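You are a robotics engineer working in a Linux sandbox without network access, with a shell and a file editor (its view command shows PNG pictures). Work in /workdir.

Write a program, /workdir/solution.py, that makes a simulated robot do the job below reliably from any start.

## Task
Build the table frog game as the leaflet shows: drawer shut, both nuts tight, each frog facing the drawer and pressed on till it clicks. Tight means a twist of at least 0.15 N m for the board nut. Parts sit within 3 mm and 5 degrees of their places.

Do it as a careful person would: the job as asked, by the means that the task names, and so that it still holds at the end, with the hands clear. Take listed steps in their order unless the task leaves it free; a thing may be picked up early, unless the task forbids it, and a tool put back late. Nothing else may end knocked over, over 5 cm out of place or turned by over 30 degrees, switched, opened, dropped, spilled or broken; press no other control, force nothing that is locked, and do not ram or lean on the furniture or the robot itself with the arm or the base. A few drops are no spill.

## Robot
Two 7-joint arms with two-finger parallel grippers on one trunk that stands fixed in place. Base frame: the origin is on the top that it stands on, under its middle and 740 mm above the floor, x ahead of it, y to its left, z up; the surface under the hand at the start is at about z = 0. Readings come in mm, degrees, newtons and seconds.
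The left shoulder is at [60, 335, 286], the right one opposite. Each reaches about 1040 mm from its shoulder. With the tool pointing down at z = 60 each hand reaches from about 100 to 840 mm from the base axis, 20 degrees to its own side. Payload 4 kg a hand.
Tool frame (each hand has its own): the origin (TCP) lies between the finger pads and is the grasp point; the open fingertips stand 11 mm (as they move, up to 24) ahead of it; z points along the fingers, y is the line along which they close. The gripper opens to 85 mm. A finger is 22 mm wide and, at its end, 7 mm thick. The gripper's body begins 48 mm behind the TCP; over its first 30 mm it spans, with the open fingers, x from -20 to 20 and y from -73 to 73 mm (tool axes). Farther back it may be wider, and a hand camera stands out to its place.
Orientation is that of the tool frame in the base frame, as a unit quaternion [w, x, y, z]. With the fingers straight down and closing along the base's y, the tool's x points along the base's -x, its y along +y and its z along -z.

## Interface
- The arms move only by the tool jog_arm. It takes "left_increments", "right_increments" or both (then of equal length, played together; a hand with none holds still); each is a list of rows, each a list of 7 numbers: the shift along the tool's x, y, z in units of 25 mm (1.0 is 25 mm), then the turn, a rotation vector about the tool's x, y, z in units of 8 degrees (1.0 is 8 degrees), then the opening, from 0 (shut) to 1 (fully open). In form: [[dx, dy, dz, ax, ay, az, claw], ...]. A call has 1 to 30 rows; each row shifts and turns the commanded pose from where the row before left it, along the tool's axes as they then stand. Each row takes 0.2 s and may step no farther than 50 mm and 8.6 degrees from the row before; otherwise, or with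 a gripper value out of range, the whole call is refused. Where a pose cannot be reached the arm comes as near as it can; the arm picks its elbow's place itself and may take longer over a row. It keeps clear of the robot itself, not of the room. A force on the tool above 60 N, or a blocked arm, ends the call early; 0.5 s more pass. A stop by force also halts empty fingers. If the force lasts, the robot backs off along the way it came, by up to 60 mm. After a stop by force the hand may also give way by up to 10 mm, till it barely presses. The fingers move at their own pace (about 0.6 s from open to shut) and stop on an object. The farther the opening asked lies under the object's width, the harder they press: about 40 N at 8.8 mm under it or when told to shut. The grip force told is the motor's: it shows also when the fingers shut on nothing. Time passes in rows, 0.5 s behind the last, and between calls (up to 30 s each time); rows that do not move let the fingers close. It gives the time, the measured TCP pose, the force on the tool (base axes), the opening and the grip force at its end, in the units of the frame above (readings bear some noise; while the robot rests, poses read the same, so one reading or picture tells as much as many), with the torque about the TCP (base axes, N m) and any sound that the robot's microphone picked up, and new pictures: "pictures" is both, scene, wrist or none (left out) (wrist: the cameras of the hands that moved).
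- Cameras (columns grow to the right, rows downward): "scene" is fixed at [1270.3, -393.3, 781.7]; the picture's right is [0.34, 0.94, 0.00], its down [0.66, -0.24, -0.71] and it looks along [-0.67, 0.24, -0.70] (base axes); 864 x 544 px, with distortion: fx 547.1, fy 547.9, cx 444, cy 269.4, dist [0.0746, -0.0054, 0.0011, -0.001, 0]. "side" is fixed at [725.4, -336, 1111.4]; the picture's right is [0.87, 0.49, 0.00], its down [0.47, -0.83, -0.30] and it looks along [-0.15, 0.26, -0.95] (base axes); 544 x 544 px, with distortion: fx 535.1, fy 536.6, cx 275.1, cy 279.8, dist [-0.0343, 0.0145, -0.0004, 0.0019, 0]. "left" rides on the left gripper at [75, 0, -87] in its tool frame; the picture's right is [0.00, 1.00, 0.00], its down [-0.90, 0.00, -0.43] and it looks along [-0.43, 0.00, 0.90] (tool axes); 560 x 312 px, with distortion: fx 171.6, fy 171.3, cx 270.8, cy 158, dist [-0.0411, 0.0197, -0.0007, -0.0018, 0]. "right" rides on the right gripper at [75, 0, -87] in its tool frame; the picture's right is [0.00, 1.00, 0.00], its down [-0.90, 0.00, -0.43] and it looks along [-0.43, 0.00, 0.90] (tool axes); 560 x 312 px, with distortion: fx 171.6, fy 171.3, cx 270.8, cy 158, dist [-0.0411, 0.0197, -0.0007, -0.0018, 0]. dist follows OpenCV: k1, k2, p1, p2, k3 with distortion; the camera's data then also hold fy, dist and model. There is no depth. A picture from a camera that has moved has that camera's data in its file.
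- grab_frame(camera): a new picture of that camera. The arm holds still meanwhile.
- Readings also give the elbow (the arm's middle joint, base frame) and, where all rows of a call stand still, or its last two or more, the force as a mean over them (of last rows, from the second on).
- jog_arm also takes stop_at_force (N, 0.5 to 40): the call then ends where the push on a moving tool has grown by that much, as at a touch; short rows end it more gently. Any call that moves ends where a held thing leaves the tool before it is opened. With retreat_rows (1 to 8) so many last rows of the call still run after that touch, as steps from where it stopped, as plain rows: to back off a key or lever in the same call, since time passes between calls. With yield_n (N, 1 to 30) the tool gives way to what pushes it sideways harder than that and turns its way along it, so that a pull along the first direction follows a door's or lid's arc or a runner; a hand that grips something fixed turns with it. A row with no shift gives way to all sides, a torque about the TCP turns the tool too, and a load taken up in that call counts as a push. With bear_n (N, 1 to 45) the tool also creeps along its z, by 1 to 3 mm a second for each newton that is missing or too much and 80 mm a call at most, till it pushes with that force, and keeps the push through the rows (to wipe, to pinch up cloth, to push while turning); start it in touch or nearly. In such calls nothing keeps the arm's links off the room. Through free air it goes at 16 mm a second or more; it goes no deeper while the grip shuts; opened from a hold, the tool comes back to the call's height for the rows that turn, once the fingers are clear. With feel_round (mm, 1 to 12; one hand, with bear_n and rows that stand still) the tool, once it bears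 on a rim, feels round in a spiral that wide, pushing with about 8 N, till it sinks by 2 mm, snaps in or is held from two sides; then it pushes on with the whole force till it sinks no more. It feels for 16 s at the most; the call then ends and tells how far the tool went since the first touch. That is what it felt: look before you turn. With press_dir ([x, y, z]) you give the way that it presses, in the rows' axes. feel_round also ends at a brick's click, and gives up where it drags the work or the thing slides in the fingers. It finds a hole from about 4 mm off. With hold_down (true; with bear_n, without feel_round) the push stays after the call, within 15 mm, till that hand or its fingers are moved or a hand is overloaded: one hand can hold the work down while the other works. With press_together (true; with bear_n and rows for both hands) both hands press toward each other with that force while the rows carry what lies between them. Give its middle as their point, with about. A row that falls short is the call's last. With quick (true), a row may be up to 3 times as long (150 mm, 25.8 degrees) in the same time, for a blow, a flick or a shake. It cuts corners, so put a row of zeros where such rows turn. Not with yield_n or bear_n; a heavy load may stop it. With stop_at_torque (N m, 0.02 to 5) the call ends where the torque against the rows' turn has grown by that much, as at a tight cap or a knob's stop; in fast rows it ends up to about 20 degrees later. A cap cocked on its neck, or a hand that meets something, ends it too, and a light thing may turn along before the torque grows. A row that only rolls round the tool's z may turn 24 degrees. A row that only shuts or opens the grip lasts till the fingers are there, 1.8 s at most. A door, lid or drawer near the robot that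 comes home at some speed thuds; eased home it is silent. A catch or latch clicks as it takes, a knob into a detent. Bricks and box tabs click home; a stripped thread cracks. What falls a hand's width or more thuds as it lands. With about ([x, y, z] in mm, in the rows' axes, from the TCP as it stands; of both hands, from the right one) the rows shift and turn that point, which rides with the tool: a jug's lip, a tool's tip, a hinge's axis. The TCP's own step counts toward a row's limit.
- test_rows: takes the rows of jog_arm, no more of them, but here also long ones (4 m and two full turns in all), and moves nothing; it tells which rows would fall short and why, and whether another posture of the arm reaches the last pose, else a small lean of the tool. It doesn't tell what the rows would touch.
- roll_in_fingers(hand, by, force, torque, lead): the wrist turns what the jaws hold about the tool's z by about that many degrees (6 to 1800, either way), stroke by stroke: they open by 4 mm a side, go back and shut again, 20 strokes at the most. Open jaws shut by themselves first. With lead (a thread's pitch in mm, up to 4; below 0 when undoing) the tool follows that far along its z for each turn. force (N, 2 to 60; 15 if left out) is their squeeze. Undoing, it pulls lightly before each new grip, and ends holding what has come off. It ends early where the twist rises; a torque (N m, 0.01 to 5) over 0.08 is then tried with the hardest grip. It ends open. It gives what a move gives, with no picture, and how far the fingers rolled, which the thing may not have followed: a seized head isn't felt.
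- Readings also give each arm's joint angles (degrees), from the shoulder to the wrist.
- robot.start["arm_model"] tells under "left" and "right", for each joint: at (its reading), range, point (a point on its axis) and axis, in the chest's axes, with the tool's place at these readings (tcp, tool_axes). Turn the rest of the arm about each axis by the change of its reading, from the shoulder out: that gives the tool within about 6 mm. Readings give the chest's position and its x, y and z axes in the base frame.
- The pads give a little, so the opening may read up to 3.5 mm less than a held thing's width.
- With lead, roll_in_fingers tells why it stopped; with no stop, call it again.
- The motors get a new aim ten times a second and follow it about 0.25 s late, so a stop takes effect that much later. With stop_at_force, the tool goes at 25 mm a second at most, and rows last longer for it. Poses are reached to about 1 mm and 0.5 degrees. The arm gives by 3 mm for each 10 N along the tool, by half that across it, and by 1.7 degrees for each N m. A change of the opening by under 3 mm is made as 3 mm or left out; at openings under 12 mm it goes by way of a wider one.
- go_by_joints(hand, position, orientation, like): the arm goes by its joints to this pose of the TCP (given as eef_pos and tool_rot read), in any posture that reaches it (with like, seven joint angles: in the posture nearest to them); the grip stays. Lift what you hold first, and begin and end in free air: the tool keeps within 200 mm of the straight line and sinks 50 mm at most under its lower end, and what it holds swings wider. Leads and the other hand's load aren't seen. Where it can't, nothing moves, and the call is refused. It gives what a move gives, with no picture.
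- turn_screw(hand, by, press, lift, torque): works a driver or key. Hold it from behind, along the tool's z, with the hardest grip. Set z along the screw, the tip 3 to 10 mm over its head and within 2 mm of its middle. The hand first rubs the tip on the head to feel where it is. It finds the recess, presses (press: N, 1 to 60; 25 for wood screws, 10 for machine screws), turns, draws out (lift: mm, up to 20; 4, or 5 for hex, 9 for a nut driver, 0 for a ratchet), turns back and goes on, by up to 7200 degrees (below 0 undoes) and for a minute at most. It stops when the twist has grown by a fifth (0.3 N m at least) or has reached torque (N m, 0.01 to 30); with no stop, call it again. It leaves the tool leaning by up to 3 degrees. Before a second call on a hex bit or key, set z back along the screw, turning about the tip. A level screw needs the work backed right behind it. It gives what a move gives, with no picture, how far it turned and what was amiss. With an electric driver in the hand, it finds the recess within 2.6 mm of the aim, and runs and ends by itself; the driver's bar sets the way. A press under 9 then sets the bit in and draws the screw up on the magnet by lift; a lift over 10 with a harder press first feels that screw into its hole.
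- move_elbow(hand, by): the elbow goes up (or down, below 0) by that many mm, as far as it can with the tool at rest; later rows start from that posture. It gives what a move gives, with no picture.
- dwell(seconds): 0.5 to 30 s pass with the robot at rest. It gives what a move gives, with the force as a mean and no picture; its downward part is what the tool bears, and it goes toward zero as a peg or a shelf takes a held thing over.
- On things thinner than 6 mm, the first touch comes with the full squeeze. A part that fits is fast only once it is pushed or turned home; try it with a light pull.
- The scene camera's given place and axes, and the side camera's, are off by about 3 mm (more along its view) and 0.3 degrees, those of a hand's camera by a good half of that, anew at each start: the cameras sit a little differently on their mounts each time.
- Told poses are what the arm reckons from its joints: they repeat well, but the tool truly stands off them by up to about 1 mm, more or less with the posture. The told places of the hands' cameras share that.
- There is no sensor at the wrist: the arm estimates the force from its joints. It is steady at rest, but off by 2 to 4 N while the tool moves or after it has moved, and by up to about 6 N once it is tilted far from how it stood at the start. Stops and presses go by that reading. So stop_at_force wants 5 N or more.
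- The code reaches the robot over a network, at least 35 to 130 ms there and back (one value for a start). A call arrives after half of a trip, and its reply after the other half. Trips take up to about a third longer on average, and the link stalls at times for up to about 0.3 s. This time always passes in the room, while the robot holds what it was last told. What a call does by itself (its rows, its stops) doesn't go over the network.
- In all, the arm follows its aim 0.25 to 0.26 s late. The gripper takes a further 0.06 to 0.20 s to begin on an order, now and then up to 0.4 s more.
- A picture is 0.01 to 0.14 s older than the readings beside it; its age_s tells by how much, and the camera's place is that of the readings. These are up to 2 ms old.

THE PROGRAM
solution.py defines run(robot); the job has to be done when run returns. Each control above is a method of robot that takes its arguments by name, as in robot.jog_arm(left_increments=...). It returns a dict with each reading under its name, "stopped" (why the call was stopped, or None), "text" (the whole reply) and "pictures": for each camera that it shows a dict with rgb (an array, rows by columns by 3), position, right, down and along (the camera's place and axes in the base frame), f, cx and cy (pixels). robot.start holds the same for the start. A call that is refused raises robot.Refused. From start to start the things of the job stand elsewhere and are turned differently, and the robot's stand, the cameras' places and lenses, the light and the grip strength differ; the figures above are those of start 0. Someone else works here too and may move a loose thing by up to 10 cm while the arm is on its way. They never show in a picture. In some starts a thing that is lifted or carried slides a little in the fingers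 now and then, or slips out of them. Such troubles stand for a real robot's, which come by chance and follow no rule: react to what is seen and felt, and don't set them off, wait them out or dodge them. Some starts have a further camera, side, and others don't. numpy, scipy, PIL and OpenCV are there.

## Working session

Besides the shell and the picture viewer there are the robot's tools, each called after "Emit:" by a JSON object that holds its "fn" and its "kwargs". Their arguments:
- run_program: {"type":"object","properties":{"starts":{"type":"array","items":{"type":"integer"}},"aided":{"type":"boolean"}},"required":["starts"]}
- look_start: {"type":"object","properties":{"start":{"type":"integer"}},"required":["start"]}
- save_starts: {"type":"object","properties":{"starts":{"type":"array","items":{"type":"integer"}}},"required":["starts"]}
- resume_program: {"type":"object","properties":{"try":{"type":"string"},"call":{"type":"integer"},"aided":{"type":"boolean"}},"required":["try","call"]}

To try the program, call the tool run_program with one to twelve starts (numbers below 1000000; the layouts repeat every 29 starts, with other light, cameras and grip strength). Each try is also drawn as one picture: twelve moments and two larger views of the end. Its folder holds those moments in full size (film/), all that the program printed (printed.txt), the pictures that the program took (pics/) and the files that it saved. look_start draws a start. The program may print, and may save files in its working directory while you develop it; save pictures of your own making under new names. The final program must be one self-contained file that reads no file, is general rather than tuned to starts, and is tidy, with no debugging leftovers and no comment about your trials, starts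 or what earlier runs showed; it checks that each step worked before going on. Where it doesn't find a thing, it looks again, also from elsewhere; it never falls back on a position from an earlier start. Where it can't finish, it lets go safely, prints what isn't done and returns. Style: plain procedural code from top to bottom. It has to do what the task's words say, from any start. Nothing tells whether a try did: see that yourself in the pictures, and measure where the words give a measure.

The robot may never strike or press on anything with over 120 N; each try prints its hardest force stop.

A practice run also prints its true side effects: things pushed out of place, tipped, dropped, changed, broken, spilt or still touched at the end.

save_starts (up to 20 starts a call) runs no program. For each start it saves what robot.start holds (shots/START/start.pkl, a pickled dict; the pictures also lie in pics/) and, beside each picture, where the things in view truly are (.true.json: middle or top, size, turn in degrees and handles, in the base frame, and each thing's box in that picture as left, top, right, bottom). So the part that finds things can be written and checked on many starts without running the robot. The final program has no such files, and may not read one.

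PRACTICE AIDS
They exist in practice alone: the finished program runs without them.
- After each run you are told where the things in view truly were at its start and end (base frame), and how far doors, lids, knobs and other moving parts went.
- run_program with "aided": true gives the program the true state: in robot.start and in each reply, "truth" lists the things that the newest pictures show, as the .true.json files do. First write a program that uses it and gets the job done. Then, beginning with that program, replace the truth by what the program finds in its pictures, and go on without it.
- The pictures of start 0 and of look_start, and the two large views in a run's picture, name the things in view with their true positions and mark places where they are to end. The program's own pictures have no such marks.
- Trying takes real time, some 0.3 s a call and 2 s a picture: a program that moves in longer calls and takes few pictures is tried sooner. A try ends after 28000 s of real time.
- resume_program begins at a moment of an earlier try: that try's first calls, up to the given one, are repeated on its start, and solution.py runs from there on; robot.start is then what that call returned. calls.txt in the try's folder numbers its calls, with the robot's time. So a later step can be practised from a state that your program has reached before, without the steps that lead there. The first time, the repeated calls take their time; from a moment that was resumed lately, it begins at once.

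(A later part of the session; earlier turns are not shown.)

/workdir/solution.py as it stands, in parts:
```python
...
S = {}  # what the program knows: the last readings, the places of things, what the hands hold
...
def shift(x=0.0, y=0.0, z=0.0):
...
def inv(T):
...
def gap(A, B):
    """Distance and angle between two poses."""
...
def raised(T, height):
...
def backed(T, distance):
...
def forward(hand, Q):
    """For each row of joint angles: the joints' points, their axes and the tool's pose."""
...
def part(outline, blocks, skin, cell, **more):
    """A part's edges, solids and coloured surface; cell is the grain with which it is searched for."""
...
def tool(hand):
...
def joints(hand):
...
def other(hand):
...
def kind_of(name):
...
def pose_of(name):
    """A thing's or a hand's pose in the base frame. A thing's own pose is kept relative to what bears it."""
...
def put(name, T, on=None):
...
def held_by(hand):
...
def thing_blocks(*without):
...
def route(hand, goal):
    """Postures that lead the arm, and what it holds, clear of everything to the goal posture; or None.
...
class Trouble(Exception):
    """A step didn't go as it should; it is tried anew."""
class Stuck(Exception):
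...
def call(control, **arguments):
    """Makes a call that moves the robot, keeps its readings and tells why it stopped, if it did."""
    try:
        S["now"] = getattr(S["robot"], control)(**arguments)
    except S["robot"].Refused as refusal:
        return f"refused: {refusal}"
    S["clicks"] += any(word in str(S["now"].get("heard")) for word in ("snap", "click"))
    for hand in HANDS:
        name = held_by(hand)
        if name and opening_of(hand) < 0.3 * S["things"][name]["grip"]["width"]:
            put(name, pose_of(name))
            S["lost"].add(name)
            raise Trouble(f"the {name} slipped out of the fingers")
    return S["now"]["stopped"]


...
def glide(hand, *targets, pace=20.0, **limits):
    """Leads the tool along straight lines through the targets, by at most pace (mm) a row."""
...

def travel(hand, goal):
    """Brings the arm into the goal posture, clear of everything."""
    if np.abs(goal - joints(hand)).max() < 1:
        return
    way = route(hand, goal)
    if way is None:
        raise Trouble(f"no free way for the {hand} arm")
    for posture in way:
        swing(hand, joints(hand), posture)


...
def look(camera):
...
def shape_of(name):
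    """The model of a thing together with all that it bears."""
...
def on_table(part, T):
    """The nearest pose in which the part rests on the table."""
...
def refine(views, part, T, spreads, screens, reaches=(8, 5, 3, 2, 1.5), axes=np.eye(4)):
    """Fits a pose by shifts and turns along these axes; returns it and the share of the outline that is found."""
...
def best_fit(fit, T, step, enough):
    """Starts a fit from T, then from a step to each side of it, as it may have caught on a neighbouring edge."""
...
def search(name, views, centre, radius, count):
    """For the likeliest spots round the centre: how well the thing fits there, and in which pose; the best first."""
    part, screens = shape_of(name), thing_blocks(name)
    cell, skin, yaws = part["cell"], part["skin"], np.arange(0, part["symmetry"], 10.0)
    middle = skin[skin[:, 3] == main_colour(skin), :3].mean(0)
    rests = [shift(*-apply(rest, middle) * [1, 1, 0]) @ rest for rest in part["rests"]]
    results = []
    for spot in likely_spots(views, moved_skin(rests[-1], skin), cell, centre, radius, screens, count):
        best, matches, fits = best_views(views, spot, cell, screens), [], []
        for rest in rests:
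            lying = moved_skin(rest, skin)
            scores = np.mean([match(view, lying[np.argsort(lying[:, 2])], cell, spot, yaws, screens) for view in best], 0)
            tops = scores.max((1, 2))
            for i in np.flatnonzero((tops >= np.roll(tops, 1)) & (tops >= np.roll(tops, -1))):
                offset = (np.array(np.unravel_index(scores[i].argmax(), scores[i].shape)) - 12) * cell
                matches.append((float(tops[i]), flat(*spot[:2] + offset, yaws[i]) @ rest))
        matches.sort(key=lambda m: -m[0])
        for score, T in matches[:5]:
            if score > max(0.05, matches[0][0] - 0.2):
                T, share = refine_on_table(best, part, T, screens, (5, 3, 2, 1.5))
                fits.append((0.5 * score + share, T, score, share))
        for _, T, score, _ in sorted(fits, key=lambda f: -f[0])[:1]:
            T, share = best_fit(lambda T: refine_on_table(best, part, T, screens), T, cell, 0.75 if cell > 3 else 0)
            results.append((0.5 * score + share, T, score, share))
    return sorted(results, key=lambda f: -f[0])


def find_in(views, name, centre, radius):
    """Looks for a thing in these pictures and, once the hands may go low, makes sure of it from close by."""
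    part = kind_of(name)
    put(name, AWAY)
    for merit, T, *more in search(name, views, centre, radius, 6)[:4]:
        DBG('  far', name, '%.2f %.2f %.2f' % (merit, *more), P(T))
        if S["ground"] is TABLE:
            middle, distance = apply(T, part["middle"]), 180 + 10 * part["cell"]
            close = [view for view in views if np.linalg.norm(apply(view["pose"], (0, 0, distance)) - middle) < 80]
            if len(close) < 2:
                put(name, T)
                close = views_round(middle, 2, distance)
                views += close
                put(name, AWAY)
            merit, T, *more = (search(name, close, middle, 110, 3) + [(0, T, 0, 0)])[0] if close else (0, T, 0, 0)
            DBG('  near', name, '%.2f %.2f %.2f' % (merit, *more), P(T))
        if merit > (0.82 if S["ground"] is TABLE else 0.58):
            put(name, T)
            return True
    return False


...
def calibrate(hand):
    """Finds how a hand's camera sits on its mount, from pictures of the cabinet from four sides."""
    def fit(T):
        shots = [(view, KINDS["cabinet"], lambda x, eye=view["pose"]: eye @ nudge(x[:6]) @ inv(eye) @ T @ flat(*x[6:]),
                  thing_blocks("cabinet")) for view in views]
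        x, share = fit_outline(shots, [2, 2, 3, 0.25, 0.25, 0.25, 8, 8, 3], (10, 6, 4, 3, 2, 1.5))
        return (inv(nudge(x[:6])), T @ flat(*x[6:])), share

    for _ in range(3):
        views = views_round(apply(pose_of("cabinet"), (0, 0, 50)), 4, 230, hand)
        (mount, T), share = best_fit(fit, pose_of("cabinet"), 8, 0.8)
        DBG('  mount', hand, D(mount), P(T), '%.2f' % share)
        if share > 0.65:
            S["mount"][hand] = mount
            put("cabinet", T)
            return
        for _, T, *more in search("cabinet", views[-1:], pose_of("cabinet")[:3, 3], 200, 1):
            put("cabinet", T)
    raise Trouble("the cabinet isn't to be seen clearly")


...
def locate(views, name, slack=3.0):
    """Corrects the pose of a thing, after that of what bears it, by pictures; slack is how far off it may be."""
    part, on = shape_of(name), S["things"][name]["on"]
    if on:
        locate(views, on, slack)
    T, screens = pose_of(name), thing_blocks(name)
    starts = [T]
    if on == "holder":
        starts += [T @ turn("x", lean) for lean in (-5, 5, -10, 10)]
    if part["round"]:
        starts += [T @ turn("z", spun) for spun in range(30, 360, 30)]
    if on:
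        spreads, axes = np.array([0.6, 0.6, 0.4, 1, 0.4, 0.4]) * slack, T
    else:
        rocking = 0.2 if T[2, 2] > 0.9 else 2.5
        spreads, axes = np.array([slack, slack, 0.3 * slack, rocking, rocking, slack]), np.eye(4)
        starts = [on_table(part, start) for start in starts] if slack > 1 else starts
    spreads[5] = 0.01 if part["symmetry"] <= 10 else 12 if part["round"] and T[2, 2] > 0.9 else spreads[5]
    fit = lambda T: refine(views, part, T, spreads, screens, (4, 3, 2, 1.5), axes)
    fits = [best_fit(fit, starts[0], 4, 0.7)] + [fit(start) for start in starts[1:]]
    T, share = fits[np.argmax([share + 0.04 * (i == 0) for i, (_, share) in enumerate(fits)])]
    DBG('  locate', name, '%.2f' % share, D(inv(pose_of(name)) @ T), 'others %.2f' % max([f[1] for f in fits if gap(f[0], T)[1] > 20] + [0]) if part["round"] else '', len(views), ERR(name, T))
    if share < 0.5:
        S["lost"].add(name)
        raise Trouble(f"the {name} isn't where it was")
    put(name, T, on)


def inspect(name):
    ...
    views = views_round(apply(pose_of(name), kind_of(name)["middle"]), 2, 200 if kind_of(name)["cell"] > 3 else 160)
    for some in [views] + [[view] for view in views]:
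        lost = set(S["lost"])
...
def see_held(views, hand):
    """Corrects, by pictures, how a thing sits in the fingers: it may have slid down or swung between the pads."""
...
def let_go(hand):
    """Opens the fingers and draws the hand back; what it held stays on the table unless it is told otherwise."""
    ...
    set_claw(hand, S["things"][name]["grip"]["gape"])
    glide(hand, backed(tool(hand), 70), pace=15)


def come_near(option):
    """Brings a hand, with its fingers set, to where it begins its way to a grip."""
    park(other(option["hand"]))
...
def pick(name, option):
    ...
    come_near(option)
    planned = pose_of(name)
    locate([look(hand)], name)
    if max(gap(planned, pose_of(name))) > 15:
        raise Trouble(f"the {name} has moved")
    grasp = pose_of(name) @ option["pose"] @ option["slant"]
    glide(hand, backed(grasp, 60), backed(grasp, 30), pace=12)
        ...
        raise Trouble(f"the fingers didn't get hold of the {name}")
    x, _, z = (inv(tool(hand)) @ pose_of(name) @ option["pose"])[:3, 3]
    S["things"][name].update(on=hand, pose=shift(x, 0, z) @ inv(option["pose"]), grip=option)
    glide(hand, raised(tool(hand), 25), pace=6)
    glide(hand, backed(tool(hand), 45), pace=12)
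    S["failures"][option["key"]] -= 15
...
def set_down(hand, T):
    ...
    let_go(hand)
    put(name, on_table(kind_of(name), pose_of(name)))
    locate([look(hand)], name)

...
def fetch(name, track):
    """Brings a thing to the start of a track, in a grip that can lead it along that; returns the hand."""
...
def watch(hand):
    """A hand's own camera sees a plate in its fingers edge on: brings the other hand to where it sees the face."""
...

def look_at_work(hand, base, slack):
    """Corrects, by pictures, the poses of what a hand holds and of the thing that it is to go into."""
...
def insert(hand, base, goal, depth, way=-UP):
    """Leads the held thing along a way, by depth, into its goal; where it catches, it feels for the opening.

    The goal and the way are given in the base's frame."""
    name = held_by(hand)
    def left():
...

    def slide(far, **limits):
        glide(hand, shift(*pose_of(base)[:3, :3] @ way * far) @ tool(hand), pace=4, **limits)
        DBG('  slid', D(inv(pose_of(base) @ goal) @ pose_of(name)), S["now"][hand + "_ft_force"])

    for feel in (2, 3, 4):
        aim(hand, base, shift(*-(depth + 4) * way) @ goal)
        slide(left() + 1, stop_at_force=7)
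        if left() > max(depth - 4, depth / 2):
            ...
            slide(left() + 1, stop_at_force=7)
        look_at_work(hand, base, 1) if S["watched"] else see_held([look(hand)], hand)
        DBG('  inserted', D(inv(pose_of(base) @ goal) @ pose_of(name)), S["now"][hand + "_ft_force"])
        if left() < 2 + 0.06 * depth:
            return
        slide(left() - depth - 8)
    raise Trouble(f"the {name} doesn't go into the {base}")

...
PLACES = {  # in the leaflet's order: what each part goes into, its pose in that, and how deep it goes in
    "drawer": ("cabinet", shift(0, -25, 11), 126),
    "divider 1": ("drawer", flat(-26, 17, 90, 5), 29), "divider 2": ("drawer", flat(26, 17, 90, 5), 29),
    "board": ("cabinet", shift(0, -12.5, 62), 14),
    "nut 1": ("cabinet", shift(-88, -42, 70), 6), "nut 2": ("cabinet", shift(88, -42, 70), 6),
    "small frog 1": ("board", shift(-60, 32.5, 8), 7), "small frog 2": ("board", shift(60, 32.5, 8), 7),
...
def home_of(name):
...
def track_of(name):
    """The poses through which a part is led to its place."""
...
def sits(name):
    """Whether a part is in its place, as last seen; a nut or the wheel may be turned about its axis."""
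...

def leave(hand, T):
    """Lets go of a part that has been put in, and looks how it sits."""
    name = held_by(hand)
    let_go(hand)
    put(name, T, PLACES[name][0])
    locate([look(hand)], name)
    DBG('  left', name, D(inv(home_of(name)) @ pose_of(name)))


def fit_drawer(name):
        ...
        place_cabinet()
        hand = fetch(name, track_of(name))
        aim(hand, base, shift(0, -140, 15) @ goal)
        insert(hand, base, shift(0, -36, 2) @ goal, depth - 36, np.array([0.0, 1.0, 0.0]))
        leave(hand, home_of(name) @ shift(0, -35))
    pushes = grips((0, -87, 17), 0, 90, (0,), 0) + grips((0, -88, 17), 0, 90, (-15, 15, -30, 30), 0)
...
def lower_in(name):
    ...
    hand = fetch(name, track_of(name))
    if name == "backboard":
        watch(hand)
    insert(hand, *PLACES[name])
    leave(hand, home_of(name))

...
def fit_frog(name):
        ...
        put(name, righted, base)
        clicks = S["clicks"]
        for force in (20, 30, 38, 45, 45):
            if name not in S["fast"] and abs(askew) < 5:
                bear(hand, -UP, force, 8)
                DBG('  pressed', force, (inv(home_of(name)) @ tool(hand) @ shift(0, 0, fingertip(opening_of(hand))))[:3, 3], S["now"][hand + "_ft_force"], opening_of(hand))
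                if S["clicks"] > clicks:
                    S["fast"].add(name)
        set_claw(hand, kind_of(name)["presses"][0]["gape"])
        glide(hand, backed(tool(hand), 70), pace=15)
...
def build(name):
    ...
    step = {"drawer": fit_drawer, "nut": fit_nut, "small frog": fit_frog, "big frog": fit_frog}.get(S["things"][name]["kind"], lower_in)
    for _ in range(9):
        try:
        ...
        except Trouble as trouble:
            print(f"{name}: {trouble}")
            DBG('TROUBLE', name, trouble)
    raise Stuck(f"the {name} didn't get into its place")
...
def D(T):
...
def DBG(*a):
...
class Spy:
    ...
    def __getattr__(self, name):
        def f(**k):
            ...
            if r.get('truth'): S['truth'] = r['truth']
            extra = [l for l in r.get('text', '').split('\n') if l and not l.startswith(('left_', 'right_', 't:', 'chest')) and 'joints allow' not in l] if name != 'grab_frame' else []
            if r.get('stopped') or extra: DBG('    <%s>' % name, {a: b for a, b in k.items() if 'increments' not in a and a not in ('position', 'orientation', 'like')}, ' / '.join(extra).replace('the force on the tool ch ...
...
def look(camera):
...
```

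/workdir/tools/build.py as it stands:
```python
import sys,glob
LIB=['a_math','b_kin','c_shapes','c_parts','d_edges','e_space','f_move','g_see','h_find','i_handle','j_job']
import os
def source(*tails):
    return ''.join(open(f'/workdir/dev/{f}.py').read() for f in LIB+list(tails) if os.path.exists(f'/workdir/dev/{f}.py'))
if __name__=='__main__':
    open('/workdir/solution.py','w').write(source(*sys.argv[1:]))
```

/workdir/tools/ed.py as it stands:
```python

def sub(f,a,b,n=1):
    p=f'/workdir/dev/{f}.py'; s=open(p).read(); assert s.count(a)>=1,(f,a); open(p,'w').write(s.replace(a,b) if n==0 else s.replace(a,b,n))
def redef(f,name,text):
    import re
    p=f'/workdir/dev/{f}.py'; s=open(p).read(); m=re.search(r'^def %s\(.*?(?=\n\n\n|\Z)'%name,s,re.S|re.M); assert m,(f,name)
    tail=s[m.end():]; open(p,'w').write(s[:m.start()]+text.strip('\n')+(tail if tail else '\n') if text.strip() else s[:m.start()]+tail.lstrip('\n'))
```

```bash
cd /workdir && cat > /tmp/e3.py <<'E'
exec(open('/workdir/tools/ed.py').read())
redef('f_move','swing','''
def swing(hand, goal, depth=0):
    """Goes by the joints, in pieces whose tool path stays near a straight line; tells whether the posture was kept."""
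    start = joints(hand)
    T = forward(hand, np.linspace(start, goal, 13))[2]
    straight = np.linspace(T[0, :3, 3], T[-1, :3, 3], 13)
    bowed = np.linalg.norm(T[:, :3, 3] - straight, axis=1).max() > 140 or T[:, 2, 3].min() < T[[0, -1], 2, 3].min() - 30
    x, y, z, w = Rotation.from_matrix(T[-1, :3, :3]).as_quat()
    stopped = "refused" if bowed and depth < 3 else call(
        "go_by_joints", hand=hand, position=T[-1, :3, 3].tolist(), orientation=[w, x, y, z], like=goal.tolist())
    if stopped and stopped.startswith("refused"):
        if depth < 4:
            return swing(hand, (start + goal) / 2, depth + 1) and swing(hand, goal, depth + 1)
        stopped = glide(hand, *T[4::4], stop_at_force=20)
    if stopped:
        raise Trouble(stopped)
    return np.abs(joints(hand) - goal).max() < 6
''')
redef('f_move','travel','''
def travel(hand, goal):
    """Brings the arm into the goal posture, clear of everything."""
    for _ in range(4):
        way = route(hand, goal) if np.abs(goal - joints(hand)).max() > 1 else []
        if way is not None and all(swing(hand, posture) for posture in way):
            return
        DBG('  off the way' if way else '  no way', joints(hand), goal)
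    raise Trouble(f"no free way for the {hand} arm")
''')
sub('f_move','put(name, pose_of(name))\n            S["lost"]','put(name, on_table(kind_of(name), pose_of(name)))\n            S["lost"]')
# search results
sub('h_find','fits.append((0.5 * score + share, T, score, share))','fits.append((0.5 * score + share, T, score))')
sub('h_find','for _, T, score, _ in sorted','for _, T, score in sorted')
sub('h_find','results.append((0.5 * score + share, T, score, share))','results.append((0.5 * score + share, T, share))')
sub('h_find','for merit, T, *more in search(name, views, centre, radius, 6)[:4]:','for merit, T, share in search(name, views, centre, radius, 6)[:4]:')
sub('h_find',"'%.2f %.2f %.2f' % (merit, *more)","'%.2f %.2f' % (merit, share)",0)
sub('h_find','merit, T, *more = (search(name, close, middle, 110, 3) + [(0, T, 0, 0)])[0] if close else (0, T, 0, 0)','merit, T, share = (search(name, close, middle, 110, 3) + [(0, T, 0)])[0] if close else (0, T, 0)')
sub('h_find','for _, T, *more in search("cabinet"','for _, T, _ in search("cabinet"')
sub('i_handle','''    T, share = fits[np.argmax([share + 0.04 * (i == 0) for i, (_, share) in enumerate(fits)])]
''','''    if on is None and slack > 1 and max(share for _, share in fits) < 0.72:
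        fits += [fit(found) for merit, found, _ in search(name, views, T[:3, 3], 110, 2) if merit > 0.82]
    T, share = fits[np.argmax([share + 0.04 * (i == 0) for i, (_, share) in enumerate(fits)])]
''')
sub('i_handle','''    if share < 0.5:
        S["lost"].add(name)
        raise Trouble(f"the {name} isn't where it was")
    put(name, T, on)
''','''    if share < (0.58 if part["round"] else 0.5):
        S["lost"].add(name)
        raise Trouble(f"the {name} isn't where it was")
    far, angle = gap(pose_of(name), T)
    put(name, T, on)
    if far > 15 or (angle > 15 and part["symmetry"] > 10):
        raise Trouble(f"the {name} has moved")
''')
sub('i_handle','''    planned = pose_of(name)
    locate([look(hand)], name)
    if max(gap(planned, pose_of(name))) > 15:
        raise Trouble(f"the {name} has moved")
''','''    locate([look(hand)], name)
''')
sub('i_handle','for some in [views] + [[view] for view in views]:','for some in [views, views] + [[view] for view in views]:')
redef('i_handle','look_at_work','''
def pictures_of_work(hand, slack):
    """A hand's picture of the cabinet and, if the other hand watches, that one's too, set right by the cabinet."""
    views = [look(hand)]
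    if S["watched"]:
        locate(views, "cabinet", slack)
        second, T = look(other(hand)), pose_of("cabinet")
        seen, share = best_fit(lambda T: refine([second], shape_of("cabinet"), T, [2, 2, 2, 0.2, 0.2, 0.3], thing_blocks("cabinet")), T, 3, 0.75)
        DBG('  witness', '%.2f' % share, D(inv(T) @ seen))
        views.append({**second, "pose": T @ inv(seen) @ second["pose"]})
    return views


def look_at_work(hand, base, slack):
    """Corrects, by pictures, the poses of what a hand holds and of the thing that it is to go into."""
    views = pictures_of_work(hand, slack)
    see_held(views, hand)
    locate(views, base, slack)
''')
sub('i_handle','''        look_at_work(hand, base, 1) if S["watched"] else see_held([look(hand)], hand)
''','''        see_held(pictures_of_work(hand, 1), hand)
''')
sub('i_handle','''        glide(hand, shift(*pose_of(base)[:3, :3] @ way * far) @ tool(hand), pace=4, **limits)
        DBG('  slid', D(inv(pose_of(base) @ goal) @ pose_of(name)), S["now"][hand + "_ft_force"])
''','''        stopped = glide(hand, shift(*pose_of(base)[:3, :3] @ way * far) @ tool(hand), pace=4, stop_at_force=7)
        DBG('  slid', D(inv(pose_of(base) @ goal) @ pose_of(name)), S["now"][hand + "_ft_force"])
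        return stopped
''')
sub('i_handle','def slide(far, **limits):','def slide(far):')
sub('i_handle','slide(left() + 1, stop_at_force=7)','slide(left() + 1)',0)
sub('i_handle','''        if left() < 2 + 0.06 * depth:
            return
        slide(left() - depth - 8)
''','''        if left() < 2 + 0.06 * depth or (slide(left() - depth - 8) and left() < depth - 2):
            return
''')
sub('i_handle','''where it catches, it feels for the opening.

    The goal and the way are given in the base's frame."""''','''where it catches, it feels for the opening.

    The goal and the way are given in the base's frame. A thing that is wedged is left as it is."""''')
sub('i_handle','''    glide(hand, raised(tool(hand), 25), pace=6)
    glide(hand, backed''','''    if not seated:
        glide(hand, raised(tool(hand), 25), pace=6)
    elif glide(hand, raised(tool(hand), 25), pace=4, stop_at_force=9):
        let_go(hand)
        put(name, pose_of(name), seated)
        raise Trouble(f"the {name} is stuck in the {seated}")
    glide(hand, backed''')
sub('i_handle','''    x, _, z = (inv(tool(hand))''','''    seated = S["things"][name]["on"]
    x, _, z = (inv(tool(hand))''')
sub('j_job','''    if name == "backboard":
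        watch(hand)
    insert(hand, *PLACES[name])
    leave(hand, home_of(name))''','''    if name.startswith(("divider", "backboard")):
        watch(hand)
    insert(hand, *PLACES[name])
    leave(hand, pose_of(name))''')
redef('j_job','leave','''
def leave(hand, T):
    """Lets go of a part that has been put in, and looks how it sits."""
    name = held_by(hand)
    let_go(hand)
    put(name, T, PLACES[name][0])
    locate(pictures_of_work(hand, 3), name)
    DBG('  left', name, D(inv(home_of(name)) @ pose_of(name)))
''')
sub('j_job','''    leave(hand, pose_of(name))''','''    leave(hand, home_of(name) if gap(home_of(name), pose_of(name))[0] < 4 else pose_of(name))''')
sub('x_dbg',"not l.startswith(('left_', 'right_', 't:', 'chest'))","not l.startswith(('left_', 'right_', 't:', 'chest', 'stops so far'))")
E
python3 /tmp/e3.py && python3 tools/build.py x_dbg t8 t9 && python3 -m pyflakes solution.py 2>&1 | head; grep -h "rolled\|<roll" runs/022_start{7,20}/log.txt | cut -c8-260 | head -14;  grep -h "body\|pressed\|left .*frog" runs/022_start{7,20,3}/log.txt | cut -c8-110 | head -40
```

```text
python3.13: No module named pyflakes
c281     <roll_in_fingers> {'hand': 'left', 'by': 1800, 'force': 20, 'torque': 0.25, 'lead': 1} fingers rolled: 980.0 / strokes: 6
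c281   rolled [-0.97 0.24 1.35 | 0.34 0.54 -79.89] 35.9
c283     <roll_in_fingers> {'hand': 'left', 'by': 1800, 'force': 20, 'torque': 0.25, 'lead': 1} fingers rolled: 900.0 / strokes: 6
c283   rolled [-0.45 0.38 -1.55 | -0.52 0.72 -80.14] 35.9
c285     <roll_in_fingers> {'hand': 'left', 'by': 1800, 'force': 20, 'torque': 0.25, 'lead': 1} fingers rolled: 271.0 / strokes: 4 / stopped: the twist at the wrist rose to the torque asked for
c285   rolled [-0.90 0.03 -0.45 | -0.18 -0.42 52.87] 36.5
c308     <roll_in_fingers> {'hand': 'right', 'by': 1800, 'force': 20, 'torque': 0.25, 'lead': 1} fingers rolled: 960.0 / strokes: 6
c308   rolled [-0.66 -0.41 -1.50 | -0.16 0.24 -0.39] 38.9
c310     <roll_in_fingers> {'hand': 'right', 'by': 1800, 'force': 20, 'torque': 0.25, 'lead': 1} fingers rolled: 900.0 / strokes: 6
c310   rolled [-1.19 -0.74 -3.80 | 0.62 -0.04 -0.39] 35.9
c312     <roll_in_fingers> {'hand': 'right', 'by': 1800, 'force': 20, 'torque': 0.25, 'lead': 1} fingers rolled: 309.0 / strokes: 4 / stopped: the twist at the wrist rose to the torque asked for
c312   rolled [-0.60 0.08 -0.80 | 0.30 0.07 108.53] 35.9
c243     <roll_in_fingers> {'hand': 'left', 'by': 1800, 'force': 20, 'torque': 0.25, 'lead': 1} fingers rolled: 870.0 / strokes: 6
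c243   rolled [-1.12 -1.90 1.72 | 0.68 -0.56 -90.53] 38.2
c514   left small frog 1 [0.43 0.30 0.52 | -1.05 0.01 0.56]
c525   body 0.6 [-0.01 -0.43 0.60 | -0.08 0.02 0.08] 25.1
c527   pressed 20 [ 0.02 -0.02 11.9 ] [-3.0, -4.1, 19.0] 25.1
c577   left small frog 2 [-0.12 0.55 0.40 | -0.67 -0.04 -1.04]
c587   body -0.0 [-0.66 0.29 -0.48 | 0.04 0.04 -0.06] 25.1
c589   pressed 20 [ 0.28  0.82 14.28] [-4.4, -4.6, 20.0] 25.1
c590   pressed 30 [ 0.77  1.57 13.28] [-6.6, -5.6, 31.4] 25.1
c591   pressed 38 [ 0.2   0.73 11.78] [-9.2, -8.3, 37.2] 25.1
c660   left big frog [0.40 0.75 -0.02 | 0.06 -0.09 -1.30]
c670   body -0.7 [-0.16 0.41 -1.08 | 0.07 0.10 -0.21] 35.6
c672   pressed 20 [-0.28 -0.09 13.54] [-3.5, -3.8, 20.3] 35.6
c349   left small frog 1 [0.56 0.33 0.22 | -0.87 0.23 -2.06]
c358   body -1.8 [-0.52 0.77 0.42 | 0.07 -0.01 -0.28] 25.2
c360   pressed 20 [ 0.37 -0.7  12.39] [-4.3, -4.6, 19.8] 25.2
c411   left small frog 2 [0.05 0.33 0.45 | -0.60 0.13 -1.52]
c420   body -0.3 [0.37 0.27 0.57 | -0.24 0.21 0.10] 25.2
c422   pressed 20 [ 0.09 -0.81 13.34] [-5.8, 5.2, 20.3] 25.2
c423   pressed 30 [-0.19 -0.47 12.04] [-9.8, 6.7, 31.3] 25.2
c475   left big frog [0.08 0.58 0.01 | -0.11 0.13 0.44]
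c486   body 1.5 [-0.74 -1.70 0.17 | 0.10 -0.20 -0.46] 35.6
c488   pressed 20 [ 2.01  0.48 13.58] [-0.7, 5.1, 21.0] 35.6
c489   pressed 30 [ 2.39  0.22 13.29] [-3.3, 7.8, 29.7] 35.6
c490   pressed 38 [ 2.52  0.56 12.09] [-2.9, 10.2, 36.1] 35.6
c338   left small frog 1 [0.43 0.57 0.37 | -0.23 -0.24 -1.00]
c347   body 0.1 [-0.83 -0.29 -0.38 | -0.24 -0.24 -0.32] 25.2
c349   pressed 20 [ 0.25  0.24 13.09] [-6.5, 1.9, 19.4] 25.2
c350   pressed 30 [ 0.43 -0.31 12.09] [-11.9, 4.5, 30.1] 25.2
c399   left small frog 2 [0.14 0.63 0.45 | -0.26 0.02 -1.37]
c409   body -1.7 [0.30 0.32 0.32 | -0.25 -0.00 0.07] 25.2
c411   pressed 20 [-0.09  0.81 13.5 ] [-3.2, 0.5, 20.3] 25.2
c412   pressed 30 [-0.06  1.06 10.4 ] [-6.3, -2.0, 30.5] 25.2
c474   left big frog [0.14 0.49 -0.44 | -0.06 0.04 -0.46]
c486   body 1.1 [-0.15 0.35 -0.47 | 0.41 -0.04 0.01] 35.7
c488   pressed 20 [ 0.31  0.34 13.24] [-4.2, -5.7, 19.7] 35.7
c489   pressed 30 [ 1.17  0.37 10.74] [-9.8, -9.5, 29.9] 35.7
```

```bash
cd /workdir && cat > /tmp/e4.py <<'E'
exec(open('/workdir/tools/ed.py').read())
sub('j_job','''        clicks = S["clicks"]
        for force in (20, 30, 38, 45, 45):
            if name not in S["fast"] and abs(askew) < 5:
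''','''        for force in (20, 30, 38, 45, 45):
            if not S["clicks"] and abs(askew) < 5:
''')
sub('j_job','''                if S["clicks"] > clicks:
                    S["fast"].add(name)
''','')
sub('j_job','''        glide(hand, backed(tool(hand), 70), pace=15)
    S["lost"].add(name)
''','''        glide(hand, backed(tool(hand), 70), pace=15)
    if S["clicks"]:
        S["fast"].add(name)
    S["lost"].add(name)
''')
sub('j_job','''        hand = fetch(name, track_of(name))
        insert(hand, base, raised(goal, 2), depth - 2)
''','''        hand = fetch(name, track_of(name))
        S["clicks"] = 0
        insert(hand, base, raised(goal, 2), depth - 2)
''')
sub('j_job','''    glide(hand, backed(tool(hand), 70), pace=15)
    locate([look(hand)], name)
    DBG('  left', name, D(inv(home_of(name)) @ pose_of(name)))
''','''    glide(hand, backed(tool(hand), 70), pace=15)
    S["lost"].add(name)
''')
sub('j_job','for _ in range(9):','for _ in range(12):')
sub('j_job','''            print(f"{name}: {trouble}")
''','''            print(f"{name}: {trouble}"[:70])
''')
E
python3 /tmp/e4.py && python3 tools/build.py x_dbg t8 t9 && python3 -c "import ast;ast.parse(open('solution.py').read())"
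```

```text
(no output)
```

Emit:
{"fn": "run_program", "kwargs": {"starts": [0,2,4,1,5,6,8,9], "aided": true}}

```text
start 0: the program ran to its end; ended at 478 s after 179 calls; force stops 0; side effects: none; picture: runs/023_start0/film.png
truly, at the start (base frame, mm): frog game cabinet middle [471.0, 63.0, 40.0], turned 19.0 degrees; lane drawer middle [917.0, -156.0, 19.0], turned -53.0 degrees; lane divider middle [668.0, 13.0, 26.0], turned -22.0 degrees; lane divider middle [687.0, 59.0, 26.0], turned -22.0 degrees; painted backboard middle [706.0, 105.0, 74.0], turned -22.0 degrees; hole board middle [212.0, 103.0, 19.0], turned -12.0 degrees; mill wheel middle [561.0, -141.0, 13.0], turned -63.0 degrees; board nut middle [308.0, -33.0, 7.0], turned 28.0 degrees; board nut middle [346.0, -221.0, 7.0], turned 62.0 degrees; big brass frog middle [409.0, -207.0, 19.0], turned 114.0 degrees; small brass frog middle [408.0, -121.0, 14.0], turned -92.0 degrees; small brass frog middle [175.0, -116.0, 14.0], turned -78.0 degrees; leaflet middle [434.0, 321.0, 133.0], turned 4.0 degrees; board holder middle [687.0, 59.0, 11.0], turned -22.0 degrees
truly, at the end (base frame, mm): frog game cabinet middle [477.0, 103.0, 40.0], turned -15.0 degrees; lane drawer middle [469.0, 78.0, 30.0], turned -15.0 degrees; lane divider middle [666.0, 35.0, 20.0], turned -22.0 degrees; lane divider middle [688.0, 60.0, 26.0], turned -22.0 degrees; painted backboard middle [706.0, 105.0, 74.0], turned -22.0 degrees; hole board middle [212.0, 103.0, 19.0], turned -12.0 degrees; mill wheel middle [561.0, -141.0, 13.0], turned -63.0 degrees; board nut middle [308.0, -33.0, 7.0], turned 28.0 degrees; board nut middle [346.0, -221.0, 7.0], turned 62.0 degrees; big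 brass frog middle [409.0, -207.0, 19.0], turned 114.0 degrees; small brass frog middle [259.0, -86.0, 22.0], turned 11.0 degrees; small brass frog middle [175.0, -116.0, 14.0], turned -78.0 degrees; board holder middle [687.0, 59.0, 11.0], turned -22.0 degrees; leaflet middle [434.0, 321.0, 133.0], turned 4.0 degrees
drawer: the small frog 1 isn't where it was
drawer: the drawer slipped out of the fingers
divider 1: the divider 1 slipped out of the fingers
divider 1: there is no way to move the divider 1 to a free spot
divider 1: there is no way to move the divider 1 to a free spot
divider 1: there is no way to move the divider 1 to a free spot
divider 1: there is no way to move the divider 1 to a free spot
divider 1: there is no way to move the divider 1 to a free spot
divider 1: there is no way to move the divider 1 to a free spot
divider 1: there is no way to move the divider 1 to a free spot
divider 1: there is no way to move the divider 1 to a free spot
divider 1: there is no way to move the divider 1 to a free spot
divider 1: there is no way to move the divider 1 to a free spot
divider 1: there is no way to move the divider 1 to a free spot
GAVE UP the divider 1 didn't get into its place

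start 2: the program ran to its end; ended at 509 s after 201 calls; force stops 0; side effects: none; picture: runs/023_start2/film.png
truly, at the start (base frame, mm): frog game cabinet middle [474.0, 34.0, 40.0], turned 180.0 degrees; lane drawer middle [907.0, -102.0, 19.0], turned 166.0 degrees; lane divider middle [666.0, -101.0, 26.0], turned -11.0 degrees; lane divider middle [675.0, -52.0, 26.0], turned -11.0 degrees; painted backboard middle [684.0, -3.0, 74.0], turned -11.0 degrees; hole board middle [209.0, 20.0, 19.0], turned 89.0 degrees; mill wheel middle [545.0, -284.0, 13.0], turned -64.0 degrees; board nut middle [66.0, 70.0, 7.0], turned 95.0 degrees; board nut middle [66.0, -167.0, 7.0], turned 21.0 degrees; big brass frog middle [266.0, -274.0, 19.0], turned 151.0 degrees; small brass frog middle [399.0, -84.0, 14.0], turned -162.0 degrees; small brass frog middle [-11.0, -110.0, 14.0], turned -156.0 degrees; leaflet middle [518.0, 271.0, 133.0], turned 10.0 degrees; board holder middle [675.0, -52.0, 11.0], turned -11.0 degrees
truly, at the end (base frame, mm): frog game cabinet middle [402.0, 2.0, 40.0], turned 1.0 degrees; lane drawer middle [403.0, -24.0, 30.0], turned 1.0 degrees; lane divider middle [376.0, -7.0, 32.0], turned 90.0 degrees; lane divider middle [675.0, -52.0, 26.0], turned -11.0 degrees; painted backboard middle [684.0, -3.0, 74.0], turned -11.0 degrees; hole board middle [209.0, 20.0, 19.0], turned 89.0 degrees; mill wheel middle [545.0, -284.0, 13.0], turned -64.0 degrees; board nut middle [66.0, -167.0, 7.0], turned 21.0 degrees; big brass frog middle [266.0, -274.0, 19.0], turned 151.0 degrees; small brass frog middle [193.0, -156.0, 22.0], turned 95.0 degrees; small brass frog middle [-11.0, -110.0, 14.0], turned -156.0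 degrees; board holder middle [675.0, -52.0, 11.0], turned -11.0 degrees; leaflet middle [518.0, 271.0, 133.0], turned 10.0 degrees
divider 1: the divider 1 slipped out of the fingers
divider 1: stopped (right hand): the held thing left the tool; the com
divider 1: there is no way to move the divider 1 to a free spot
divider 1: there is no way to move the divider 1 to a free spot
divider 1: there is no way to move the divider 1 to a free spot
divider 1: there is no way to move the divider 1 to a free spot
divider 1: there is no way to move the divider 1 to a free spot
divider 1: there is no way to move the divider 1 to a free spot
divider 1: there is no way to move the divider 1 to a free spot
divider 1: there is no way to move the divider 1 to a free spot
divider 1: there is no way to move the divider 1 to a free spot
divider 1: there is no way to move the divider 1 to a free spot
GAVE UP the divider 1 didn't get into its place

start 4: the program crashed; ended at 317 s after 105 calls; force stops 0; side effects: none; picture: runs/023_start4/film.png
truly, at the start (base frame, mm): frog game cabinet middle [453.0, 19.0, 40.0], turned 5.0 degrees; lane drawer middle [904.0, -52.0, 19.0], turned -11.0 degrees; lane divider middle [700.0, -75.0, 26.0], turned 7.0 degrees; lane divider middle [694.0, -26.0, 26.0], turned 7.0 degrees; painted backboard middle [688.0, 24.0, 74.0], turned 7.0 degrees; hole board middle [228.0, 50.0, 19.0], turned 92.0 degrees; mill wheel middle [486.0, -122.0, 13.0], turned -118.0 degrees; board nut middle [192.0, 242.0, 7.0], turned 158.0 degrees; board nut middle [114.0, 53.0, 7.0], turned 120.0 degrees; big brass frog middle [139.0, -245.0, 19.0], turned -128.0 degrees; small brass frog middle [433.0, 154.0, 14.0], turned 35.0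 degrees; small brass frog middle [234.0, -193.0, 14.0], turned 177.0 degrees; leaflet middle [523.0, 312.0, 133.0], turned 7.0 degrees; board holder middle [694.0, -26.0, 11.0], turned 7.0 degrees
truly, at the end (base frame, mm): frog game cabinet middle [453.0, 19.0, 40.0], turned 5.0 degrees; lane drawer middle [973.0, -52.0, 19.0], turned -9.0 degrees; lane divider middle [700.0, -75.0, 26.0], turned 7.0 degrees; lane divider middle [694.0, -26.0, 26.0], turned 7.0 degrees; painted backboard middle [688.0, 24.0, 74.0], turned 7.0 degrees; hole board middle [228.0, 50.0, 19.0], turned 92.0 degrees; mill wheel middle [291.0, -101.0, 13.0], turned 140.0 degrees; board nut middle [192.0, 242.0, 7.0], turned 158.0 degrees; board nut middle [114.0, 53.0, 7.0], turned 120.0 degrees; big brass frog middle [139.0, -245.0, 19.0], turned -128.0 degrees; small brass frog middle [433.0, 154.0, 14.0], turned 35.0 degrees; small brass frog middle [234.0, -193.0, 14.0], turned 177.0 degrees; leaflet middle [523.0, 312.0, 133.0], turned 7.0 degrees
drawer: the fingers didn't get hold of the drawer
Traceback (most recent call last):
  File "solution.py", line 1928, in run
    build_from('drawer')
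    ~~~~~~~~~~^^^^^^^^^^
  File "solution.py", line 1919, in build_from
    build(name); checkpoint(name)
    ~~~~~^^^^^^
  File "solution.py", line 1832, in build
    get_ready(name)
    ~~~~~~~~~^^^^^^
  File "solution.py", line 1821, in get_ready
    find_lost()
    ~~~~~~~~~^^
  File "solution.py", line 1423, in find_lost
    if not is_found(name) or not inspect(name):
                                 ~~~~~~~^^^^^^
  File "solution.py", line 1394, in inspect
    locate(some, name)
    ~~~~~~^^^^^^^^^^^^
  File "solution.py", line 1376, in locate
    fits += [fit(found) for merit, found, _ in search(name, views, T[:3, 3], 110, 2) if merit > 0.82]
                                               ~~~~~~^^^^^^^^^^^^^^^^^^^^^^^^^^^^^^^
  File "solution.py", line 1144, in search
    for spot in likely_spots(views, moved_skin(rests[-1], skin), cell, centre, radius, screens, count):
                ~~~~~~~~~~~~^^^^^^^^^^^^^^^^^^^^^^^^^^^^^^^^^^^^^^^^^^^^^^^^^^^^^^^^^^^^^^^^^^^^^^^^^^
  File "solution.py", line 1064, in likely_spots
    colours, inside = map(np.array, zip(*(colours_at(view, grid, screens, EVIDENCE[main] > 0.5) for view in views)))
    ^^^^^^^^^^^^^^^
ValueError: not enough values to unpack (expected 2, got 0)

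start 1: the program ran to its end; ended at 1585 s after 620 calls; force stops 0; side effects: none; picture: runs/023_start1/film.png
truly, at the start (base frame, mm): frog game cabinet middle [476.0, -13.0, 40.0], turned 80.0 degrees; lane drawer middle [938.0, 24.0, 19.0], turned -176.0 degrees; lane divider middle [646.0, 28.0, 26.0], turned -29.0 degrees; lane divider middle [670.0, 72.0, 26.0], turned -29.0 degrees; painted backboard middle [694.0, 116.0, 74.0], turned -29.0 degrees; hole board middle [252.0, 54.0, 19.0], turned 98.0 degrees; mill wheel middle [90.0, 216.0, 13.0], turned 30.0 degrees; board nut middle [123.0, -100.0, 7.0], turned 36.0 degrees; board nut middle [389.0, 127.0, 7.0], turned -90.0 degrees; big brass frog middle [379.0, -232.0, 19.0], turned 100.0 degrees; small brass frog middle [320.0, -122.0, 14.0], turned 43.0 degrees; small brass frog middle [152.0, -259.0, 14.0], turned 25.0 degrees; leaflet middle [507.0, 318.0, 133.0], turned 3.0 degrees; board holder middle [670.0, 72.0, 11.0], turned -29.0 degrees
truly, at the end (base frame, mm): frog game cabinet middle [450.0, -51.0, 40.0], turned 59.0 degrees; lane drawer middle [472.0, -64.0, 30.0], turned 59.0 degrees; lane divider middle [444.0, -77.0, 32.0], turned 149.0 degrees; painted backboard middle [396.0, -18.0, 126.0], turned 59.0 degrees; hole board middle [460.0, -56.0, 81.0], turned 59.0 degrees; mill wheel middle [483.0, -71.0, 91.0], turned 58.0 degrees; board nut middle [531.0, 3.0, 76.0], turned 83.0 degrees; board nut middle [440.0, -148.0, 76.0], turned -52.0 degrees; big brass frog middle [434.0, -40.0, 98.0], turned 59.0 degrees; small brass frog middle [465.0, 11.0, 92.0], turned 58.0 degrees; small brass frog middle [402.0, -91.0, 92.0], turned 59.0 degrees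; board holder middle [670.0, 72.0, 11.0], turned -29.0 degrees; leaflet middle [507.0, 318.0, 133.0], turned 3.0 degrees
wheel: the wheel isn't where it was
ALL DONE

start 5: the program crashed; ended at 1701 s after 639 calls; force stops 0; side effects: none; picture: runs/023_start5/film.png
truly, at the start (base frame, mm): frog game cabinet middle [525.0, 16.0, 40.0], turned 3.0 degrees; lane drawer middle [914.0, 116.0, 19.0], turned 23.0 degrees; lane divider middle [713.0, -233.0, 26.0], turned 33.0 degrees; lane divider middle [686.0, -191.0, 26.0], turned 33.0 degrees; painted backboard middle [659.0, -148.0, 74.0], turned 33.0 degrees; hole board middle [275.0, 16.0, 19.0], turned -109.0 degrees; mill wheel middle [288.0, -264.0, 13.0], turned -84.0 degrees; board nut middle [95.0, -25.0, 7.0], turned -153.0 degrees; board nut middle [313.0, -186.0, 7.0], turned 128.0 degrees; big brass frog middle [379.0, -279.0, 19.0], turned -44.0 degrees; small brass frog middle [420.0, -118.0, 14.0], turned -130.0 degrees; small brass frog middle [464.0, -226.0, 14.0], turned 78.0 degrees; leaflet middle [534.0, 287.0, 133.0], turned 4.0 degrees; board holder middle [686.0, -191.0, 11.0], turned 33.0 degrees
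truly, at the end (base frame, mm): frog game cabinet middle [525.0, 2.0, 40.0], turned 106.0 degrees; lane drawer middle [550.0, 10.0, 30.0], turned 106.0 degrees; lane divider middle [541.0, -19.0, 32.0], turned -164.0 degrees; painted backboard middle [650.0, -67.0, 56.0], turned 42.0 degrees; hole board middle [537.0, 7.0, 81.0], turned 106.0 degrees; mill wheel middle [564.0, 15.0, 91.0], turned -75.0 degrees; board nut middle [541.0, 98.0, 76.0], turned -61.0 degrees; big brass frog middle [508.0, -2.0, 98.0], turned 106.0 degrees; small brass frog middle [491.0, 56.0, 92.0], turned 107.0 degrees; small brass frog middle [524.0, -60.0, 92.0], turned 106.0 degrees; tiled roof middle [-440.0, 50.0, 31.0], turned 0.0 degrees; toy street bench middle [-350.0, -65.0, 15.0], turned 0.0 degrees
small frog 1: no free way for the left arm
small frog 2: the small frog 2 isn't where it was
backboard: the backboard slipped out of the fingers
backboard: no free way for the left arm
Traceback (most recent call last):
  File "solution.py", line 1928, in run
    build_from('drawer')
    ~~~~~~~~~~^^^^^^^^^^
  File "solution.py", line 1919, in build_from
    build(name); checkpoint(name)
    ~~~~~^^^^^^
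  File "solution.py", line 1832, in build
    get_ready(name)
    ~~~~~~~~~^^^^^^
  File "solution.py", line 1821, in get_ready
    find_lost()
    ~~~~~~~~~^^
  File "solution.py", line 1423, in find_lost
    if not is_found(name) or not inspect(name):
                                 ~~~~~~~^^^^^^
  File "solution.py", line 1394, in inspect
    locate(some, name)
    ~~~~~~^^^^^^^^^^^^
  File "solution.py", line 1378, in locate
    DBG('  locate', name, '%.2f' % share, D(inv(pose_of(name)) @ T), 'others %.2f' % max([f[1] for f in fits if gap(f[0], T)[1] > 20] + [0]) if part["round"] else '', len(views), ERR(name, T))
                                                                                                                                                                                   ~~~^^^^^^^^^
  File "solution.py", line 1866, in ERR
    ts = [t for t in S.get('truth', []) if TRUE_KIND[t['name']] == kind]
                                           ~~~~~~~~~^^^^^^^^^^^
KeyError: 'tiled roof'

start 6: the program ran to its end; ended at 1842 s after 649 calls; force stops 0; side effects: none; picture: runs/023_start6/film.png
truly, at the start (base frame, mm): frog game cabinet middle [453.0, -27.0, 40.0], turned 83.0 degrees; lane drawer middle [13.0, -180.0, 19.0], turned -90.0 degrees; lane divider middle [197.0, 31.0, 26.0], turned -166.0 degrees; lane divider middle [209.0, -18.0, 26.0], turned -166.0 degrees; painted backboard middle [221.0, -67.0, 74.0], turned -166.0 degrees; hole board middle [667.0, -97.0, 19.0], turned 22.0 degrees; mill wheel middle [347.0, 136.0, 13.0], turned 83.0 degrees; board nut middle [649.0, 129.0, 7.0], turned -53.0 degrees; board nut middle [583.0, 167.0, 7.0], turned -61.0 degrees; big brass frog middle [570.0, 243.0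, 19.0], turned 12.0 degrees; small brass frog middle [817.0, 37.0, 14.0], turned 122.0 degrees; small brass frog middle [691.0, 184.0, 14.0], turned -64.0 degrees; board holder middle [209.0, -18.0, 11.0], turned -166.0 degrees; leaflet middle [502.0, -326.0, 133.0], turned 177.0 degrees
truly, at the end (base frame, mm): frog game cabinet middle [426.0, -99.0, 40.0], turned 165.0 degrees; lane drawer middle [433.0, -74.0, 30.0], turned 165.0 degrees; painted backboard middle [211.0, -76.0, 74.0], turned -165.0 degrees; hole board middle [429.0, -87.0, 81.0], turned 165.0 degrees; mill wheel middle [436.0, -61.0, 91.0], turned 165.0 degrees; board nut middle [521.0, -80.0, 76.0], turned 88.0 degrees; board nut middle [351.0, -36.0, 77.0], turned 102.0 degrees; big brass frog middle [421.0, -117.0, 98.0], turned 166.0 degrees; small brass frog middle [363.0, -103.0, 92.0], turned 166.0 degrees; small brass frog middle [479.0, -133.0, 92.0], turned 166.0 degrees; leaflet middle [502.0, -326.0, 133.0], turned 177.0 degrees
board: the fingers didn't get hold of the board
nut 2: the nut 2 slipped out of the fingers
small frog 2: the small frog 2 isn't where it was
big frog: the big frog isn't where it was
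backboard: the backboard isn't where it was
backboard: the backboard isn't where it was
GAVE UP the backboard isn't to be seen

start 8: the program ran to its end; ended at 296 s after 82 calls; force stops 0; side effects: none; picture: runs/023_start8/film.png
truly, at the start (base frame, mm): frog game cabinet middle [508.0, 67.0, 40.0], turned -7.0 degrees; lane drawer middle [866.0, -4.0, 19.0], turned 147.0 degrees; lane divider middle [620.0, -202.0, 26.0], turned 5.0 degrees; lane divider middle [616.0, -152.0, 26.0], turned 5.0 degrees; painted backboard middle [612.0, -102.0, 74.0], turned 5.0 degrees; hole board middle [295.0, 42.0, 19.0], turned 0.0 degrees; mill wheel middle [467.0, -159.0, 13.0], turned -170.0 degrees; board nut middle [148.0, 7.0, 7.0], turned -123.0 degrees; board nut middle [113.0, 121.0, 7.0], turned -168.0 degrees; big brass frog middle [300.0, -122.0, 19.0], turned -140.0 degrees; small brass frog middle [179.0, -109.0, 14.0], turned 16.0 degrees; small brass frog middle [480.0, -58.0, 14.0], turned 69.0 degrees; leaflet middle [430.0, 296.0, 133.0], turned -3.0 degrees; board holder middle [616.0, -152.0, 11.0], turned 5.0 degrees
truly, at the end (base frame, mm): frog game cabinet middle [508.0, 68.0, 40.0], turned -6.0 degrees; lane drawer middle [866.0, -4.0, 19.0], turned 147.0 degrees; lane divider middle [620.0, -202.0, 26.0], turned 5.0 degrees; lane divider middle [616.0, -152.0, 26.0], turned 5.0 degrees; painted backboard middle [612.0, -102.0, 74.0], turned 5.0 degrees; hole board middle [295.0, 42.0, 19.0], turned 0.0 degrees; mill wheel middle [467.0, -159.0, 13.0], turned -170.0 degrees; board nut middle [148.0, 7.0, 7.0], turned -123.0 degrees; board nut middle [113.0, 121.0, 7.0], turned -168.0 degrees; big brass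 frog middle [300.0, -122.0, 19.0], turned -140.0 degrees; small brass frog middle [179.0, -109.0, 14.0], turned 16.0 degrees; small brass frog middle [480.0, -58.0, 14.0], turned 69.0 degrees; board holder middle [616.0, -152.0, 11.0], turned 5.0 degrees; leaflet middle [430.0, 296.0, 133.0], turned -3.0 degrees
drawer: the fingers didn't get hold of the small frog 1
drawer: there is no way to move the small frog 1 to a free spot
drawer: there is no way to move the small frog 1 to a free spot
drawer: there is no way to move the small frog 1 to a free spot
drawer: there is no way to move the small frog 1 to a free spot
drawer: there is no way to move the small frog 1 to a free spot
drawer: there is no way to move the small frog 1 to a free spot
drawer: there is no way to move the small frog 1 to a free spot
drawer: there is no way to move the small frog 1 to a free spot
drawer: there is no way to move the small frog 1 to a free spot
drawer: there is no way to move the small frog 1 to a free spot
drawer: there is no way to move the small frog 1 to a free spot
GAVE UP the drawer didn't get into its place

start 9: the program crashed; ended at 837 s after 308 calls; force stops 1, the hardest at 78 N; side effects: none; picture: runs/023_start9/film.png
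truly, at the start (base frame, mm): frog game cabinet middle [189.0, -89.0, 40.0], turned 96.0 degrees; lane drawer middle [339.0, -512.0, 19.0], turned 145.0 degrees; lane divider middle [209.0, -297.0, 26.0], turned -81.0 degrees; lane divider middle [259.0, -289.0, 26.0], turned -81.0 degrees; painted backboard middle [308.0, -281.0, 74.0], turned -81.0 degrees; hole board middle [366.0, 170.0, 19.0], turned 99.0 degrees; mill wheel middle [243.0, 129.0, 13.0], turned -50.0 degrees; board nut middle [132.0, 384.0, 7.0], turned -11.0 degrees; board nut middle [332.0, 349.0, 7.0], turned -40.0 degrees; big brass frog middle [153.0, 138.0, 19.0], turned -111.0 degrees; small brass frog middle [131.0, 243.0, 14.0], turned 13.0 degrees; small brass frog middle [417.0, -108.0, 14.0], turned -75.0 degrees; leaflet middle [601.0, -92.0, 133.0], turned -100.0 degrees; board holder middle [259.0, -289.0, 11.0], turned -81.0 degrees
truly, at the end (base frame, mm): frog game cabinet middle [278.0, -48.0, 40.0], turned -61.0 degrees; lane drawer middle [255.0, -61.0, 30.0], turned -61.0 degrees; lane divider middle [258.0, -30.0, 32.0], turned 29.0 degrees; lane divider middle [283.0, -75.0, 32.0], turned 29.0 degrees; painted backboard middle [319.0, -280.0, 74.0], turned -82.0 degrees; hole board middle [268.0, -54.0, 81.0], turned -61.0 degrees; mill wheel middle [243.0, 129.0, 13.0], turned -50.0 degrees; board nut middle [132.0, 384.0, 7.0], turned -11.0 degrees; board nut middle [198.0, 9.0, 76.0], turned -115.0 degrees; big brass frog middle [153.0, 138.0, 19.0], turned -111.0 degrees; small brass frog middle [131.0, 243.0, 14.0], turned 13.0 degrees; small brass frog middle [417.0, -108.0, 14.0], turned -75.0 degrees; toy street bench middle [285.0, 800.0, 15.0], turned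 -90.0 degrees
drawer: the cabinet isn't where it was
drawer: something is in the way under the drawer
Traceback (most recent call last):
  File "solution.py", line 1928, in run
    build_from('drawer')
    ~~~~~~~~~~^^^^^^^^^^
  File "solution.py", line 1919, in build_from
    build(name); checkpoint(name)
    ~~~~~^^^^^^
  File "solution.py", line 1835, in build
    step(name)
    ~~~~^^^^^^
  File "solution.py", line 1766, in fit_nut
    hand = fetch(name, track_of(name))
  File "solution.py", line 1539, in fetch
    move_aside(name, ending)
    ~~~~~~~~~~^^^^^^^^^^^^^^
  File "solution.py", line 1524, in move_aside
    carry(name, option)
    ~~~~~^^^^^^^^^^^^^^
  File "solution.py", line 1502, in carry
    pick(name, option)
    ~~~~^^^^^^^^^^^^^^
  File "solution.py", line 1451, in pick
    locate([look(hand)], name)
    ~~~~~~^^^^^^^^^^^^^^^^^^^^
  File "solution.py", line 1378, in locate
    DBG('  locate', name, '%.2f' % share, D(inv(pose_of(name)) @ T), 'others %.2f' % max([f[1] for f in fits if gap(f[0], T)[1] > 20] + [0]) if part["round"] else '', len(views), ERR(name, T))
                                                                                                                                                                                   ~~~^^^^^^^^^
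  File "solution.py", line 1866, in ERR
    ts = [t for t in S.get('truth', []) if TRUE_KIND[t['name']] == kind]
                                           ~~~~~~~~~^^^^^^^^^^^
KeyError: 'toy street bench'
```

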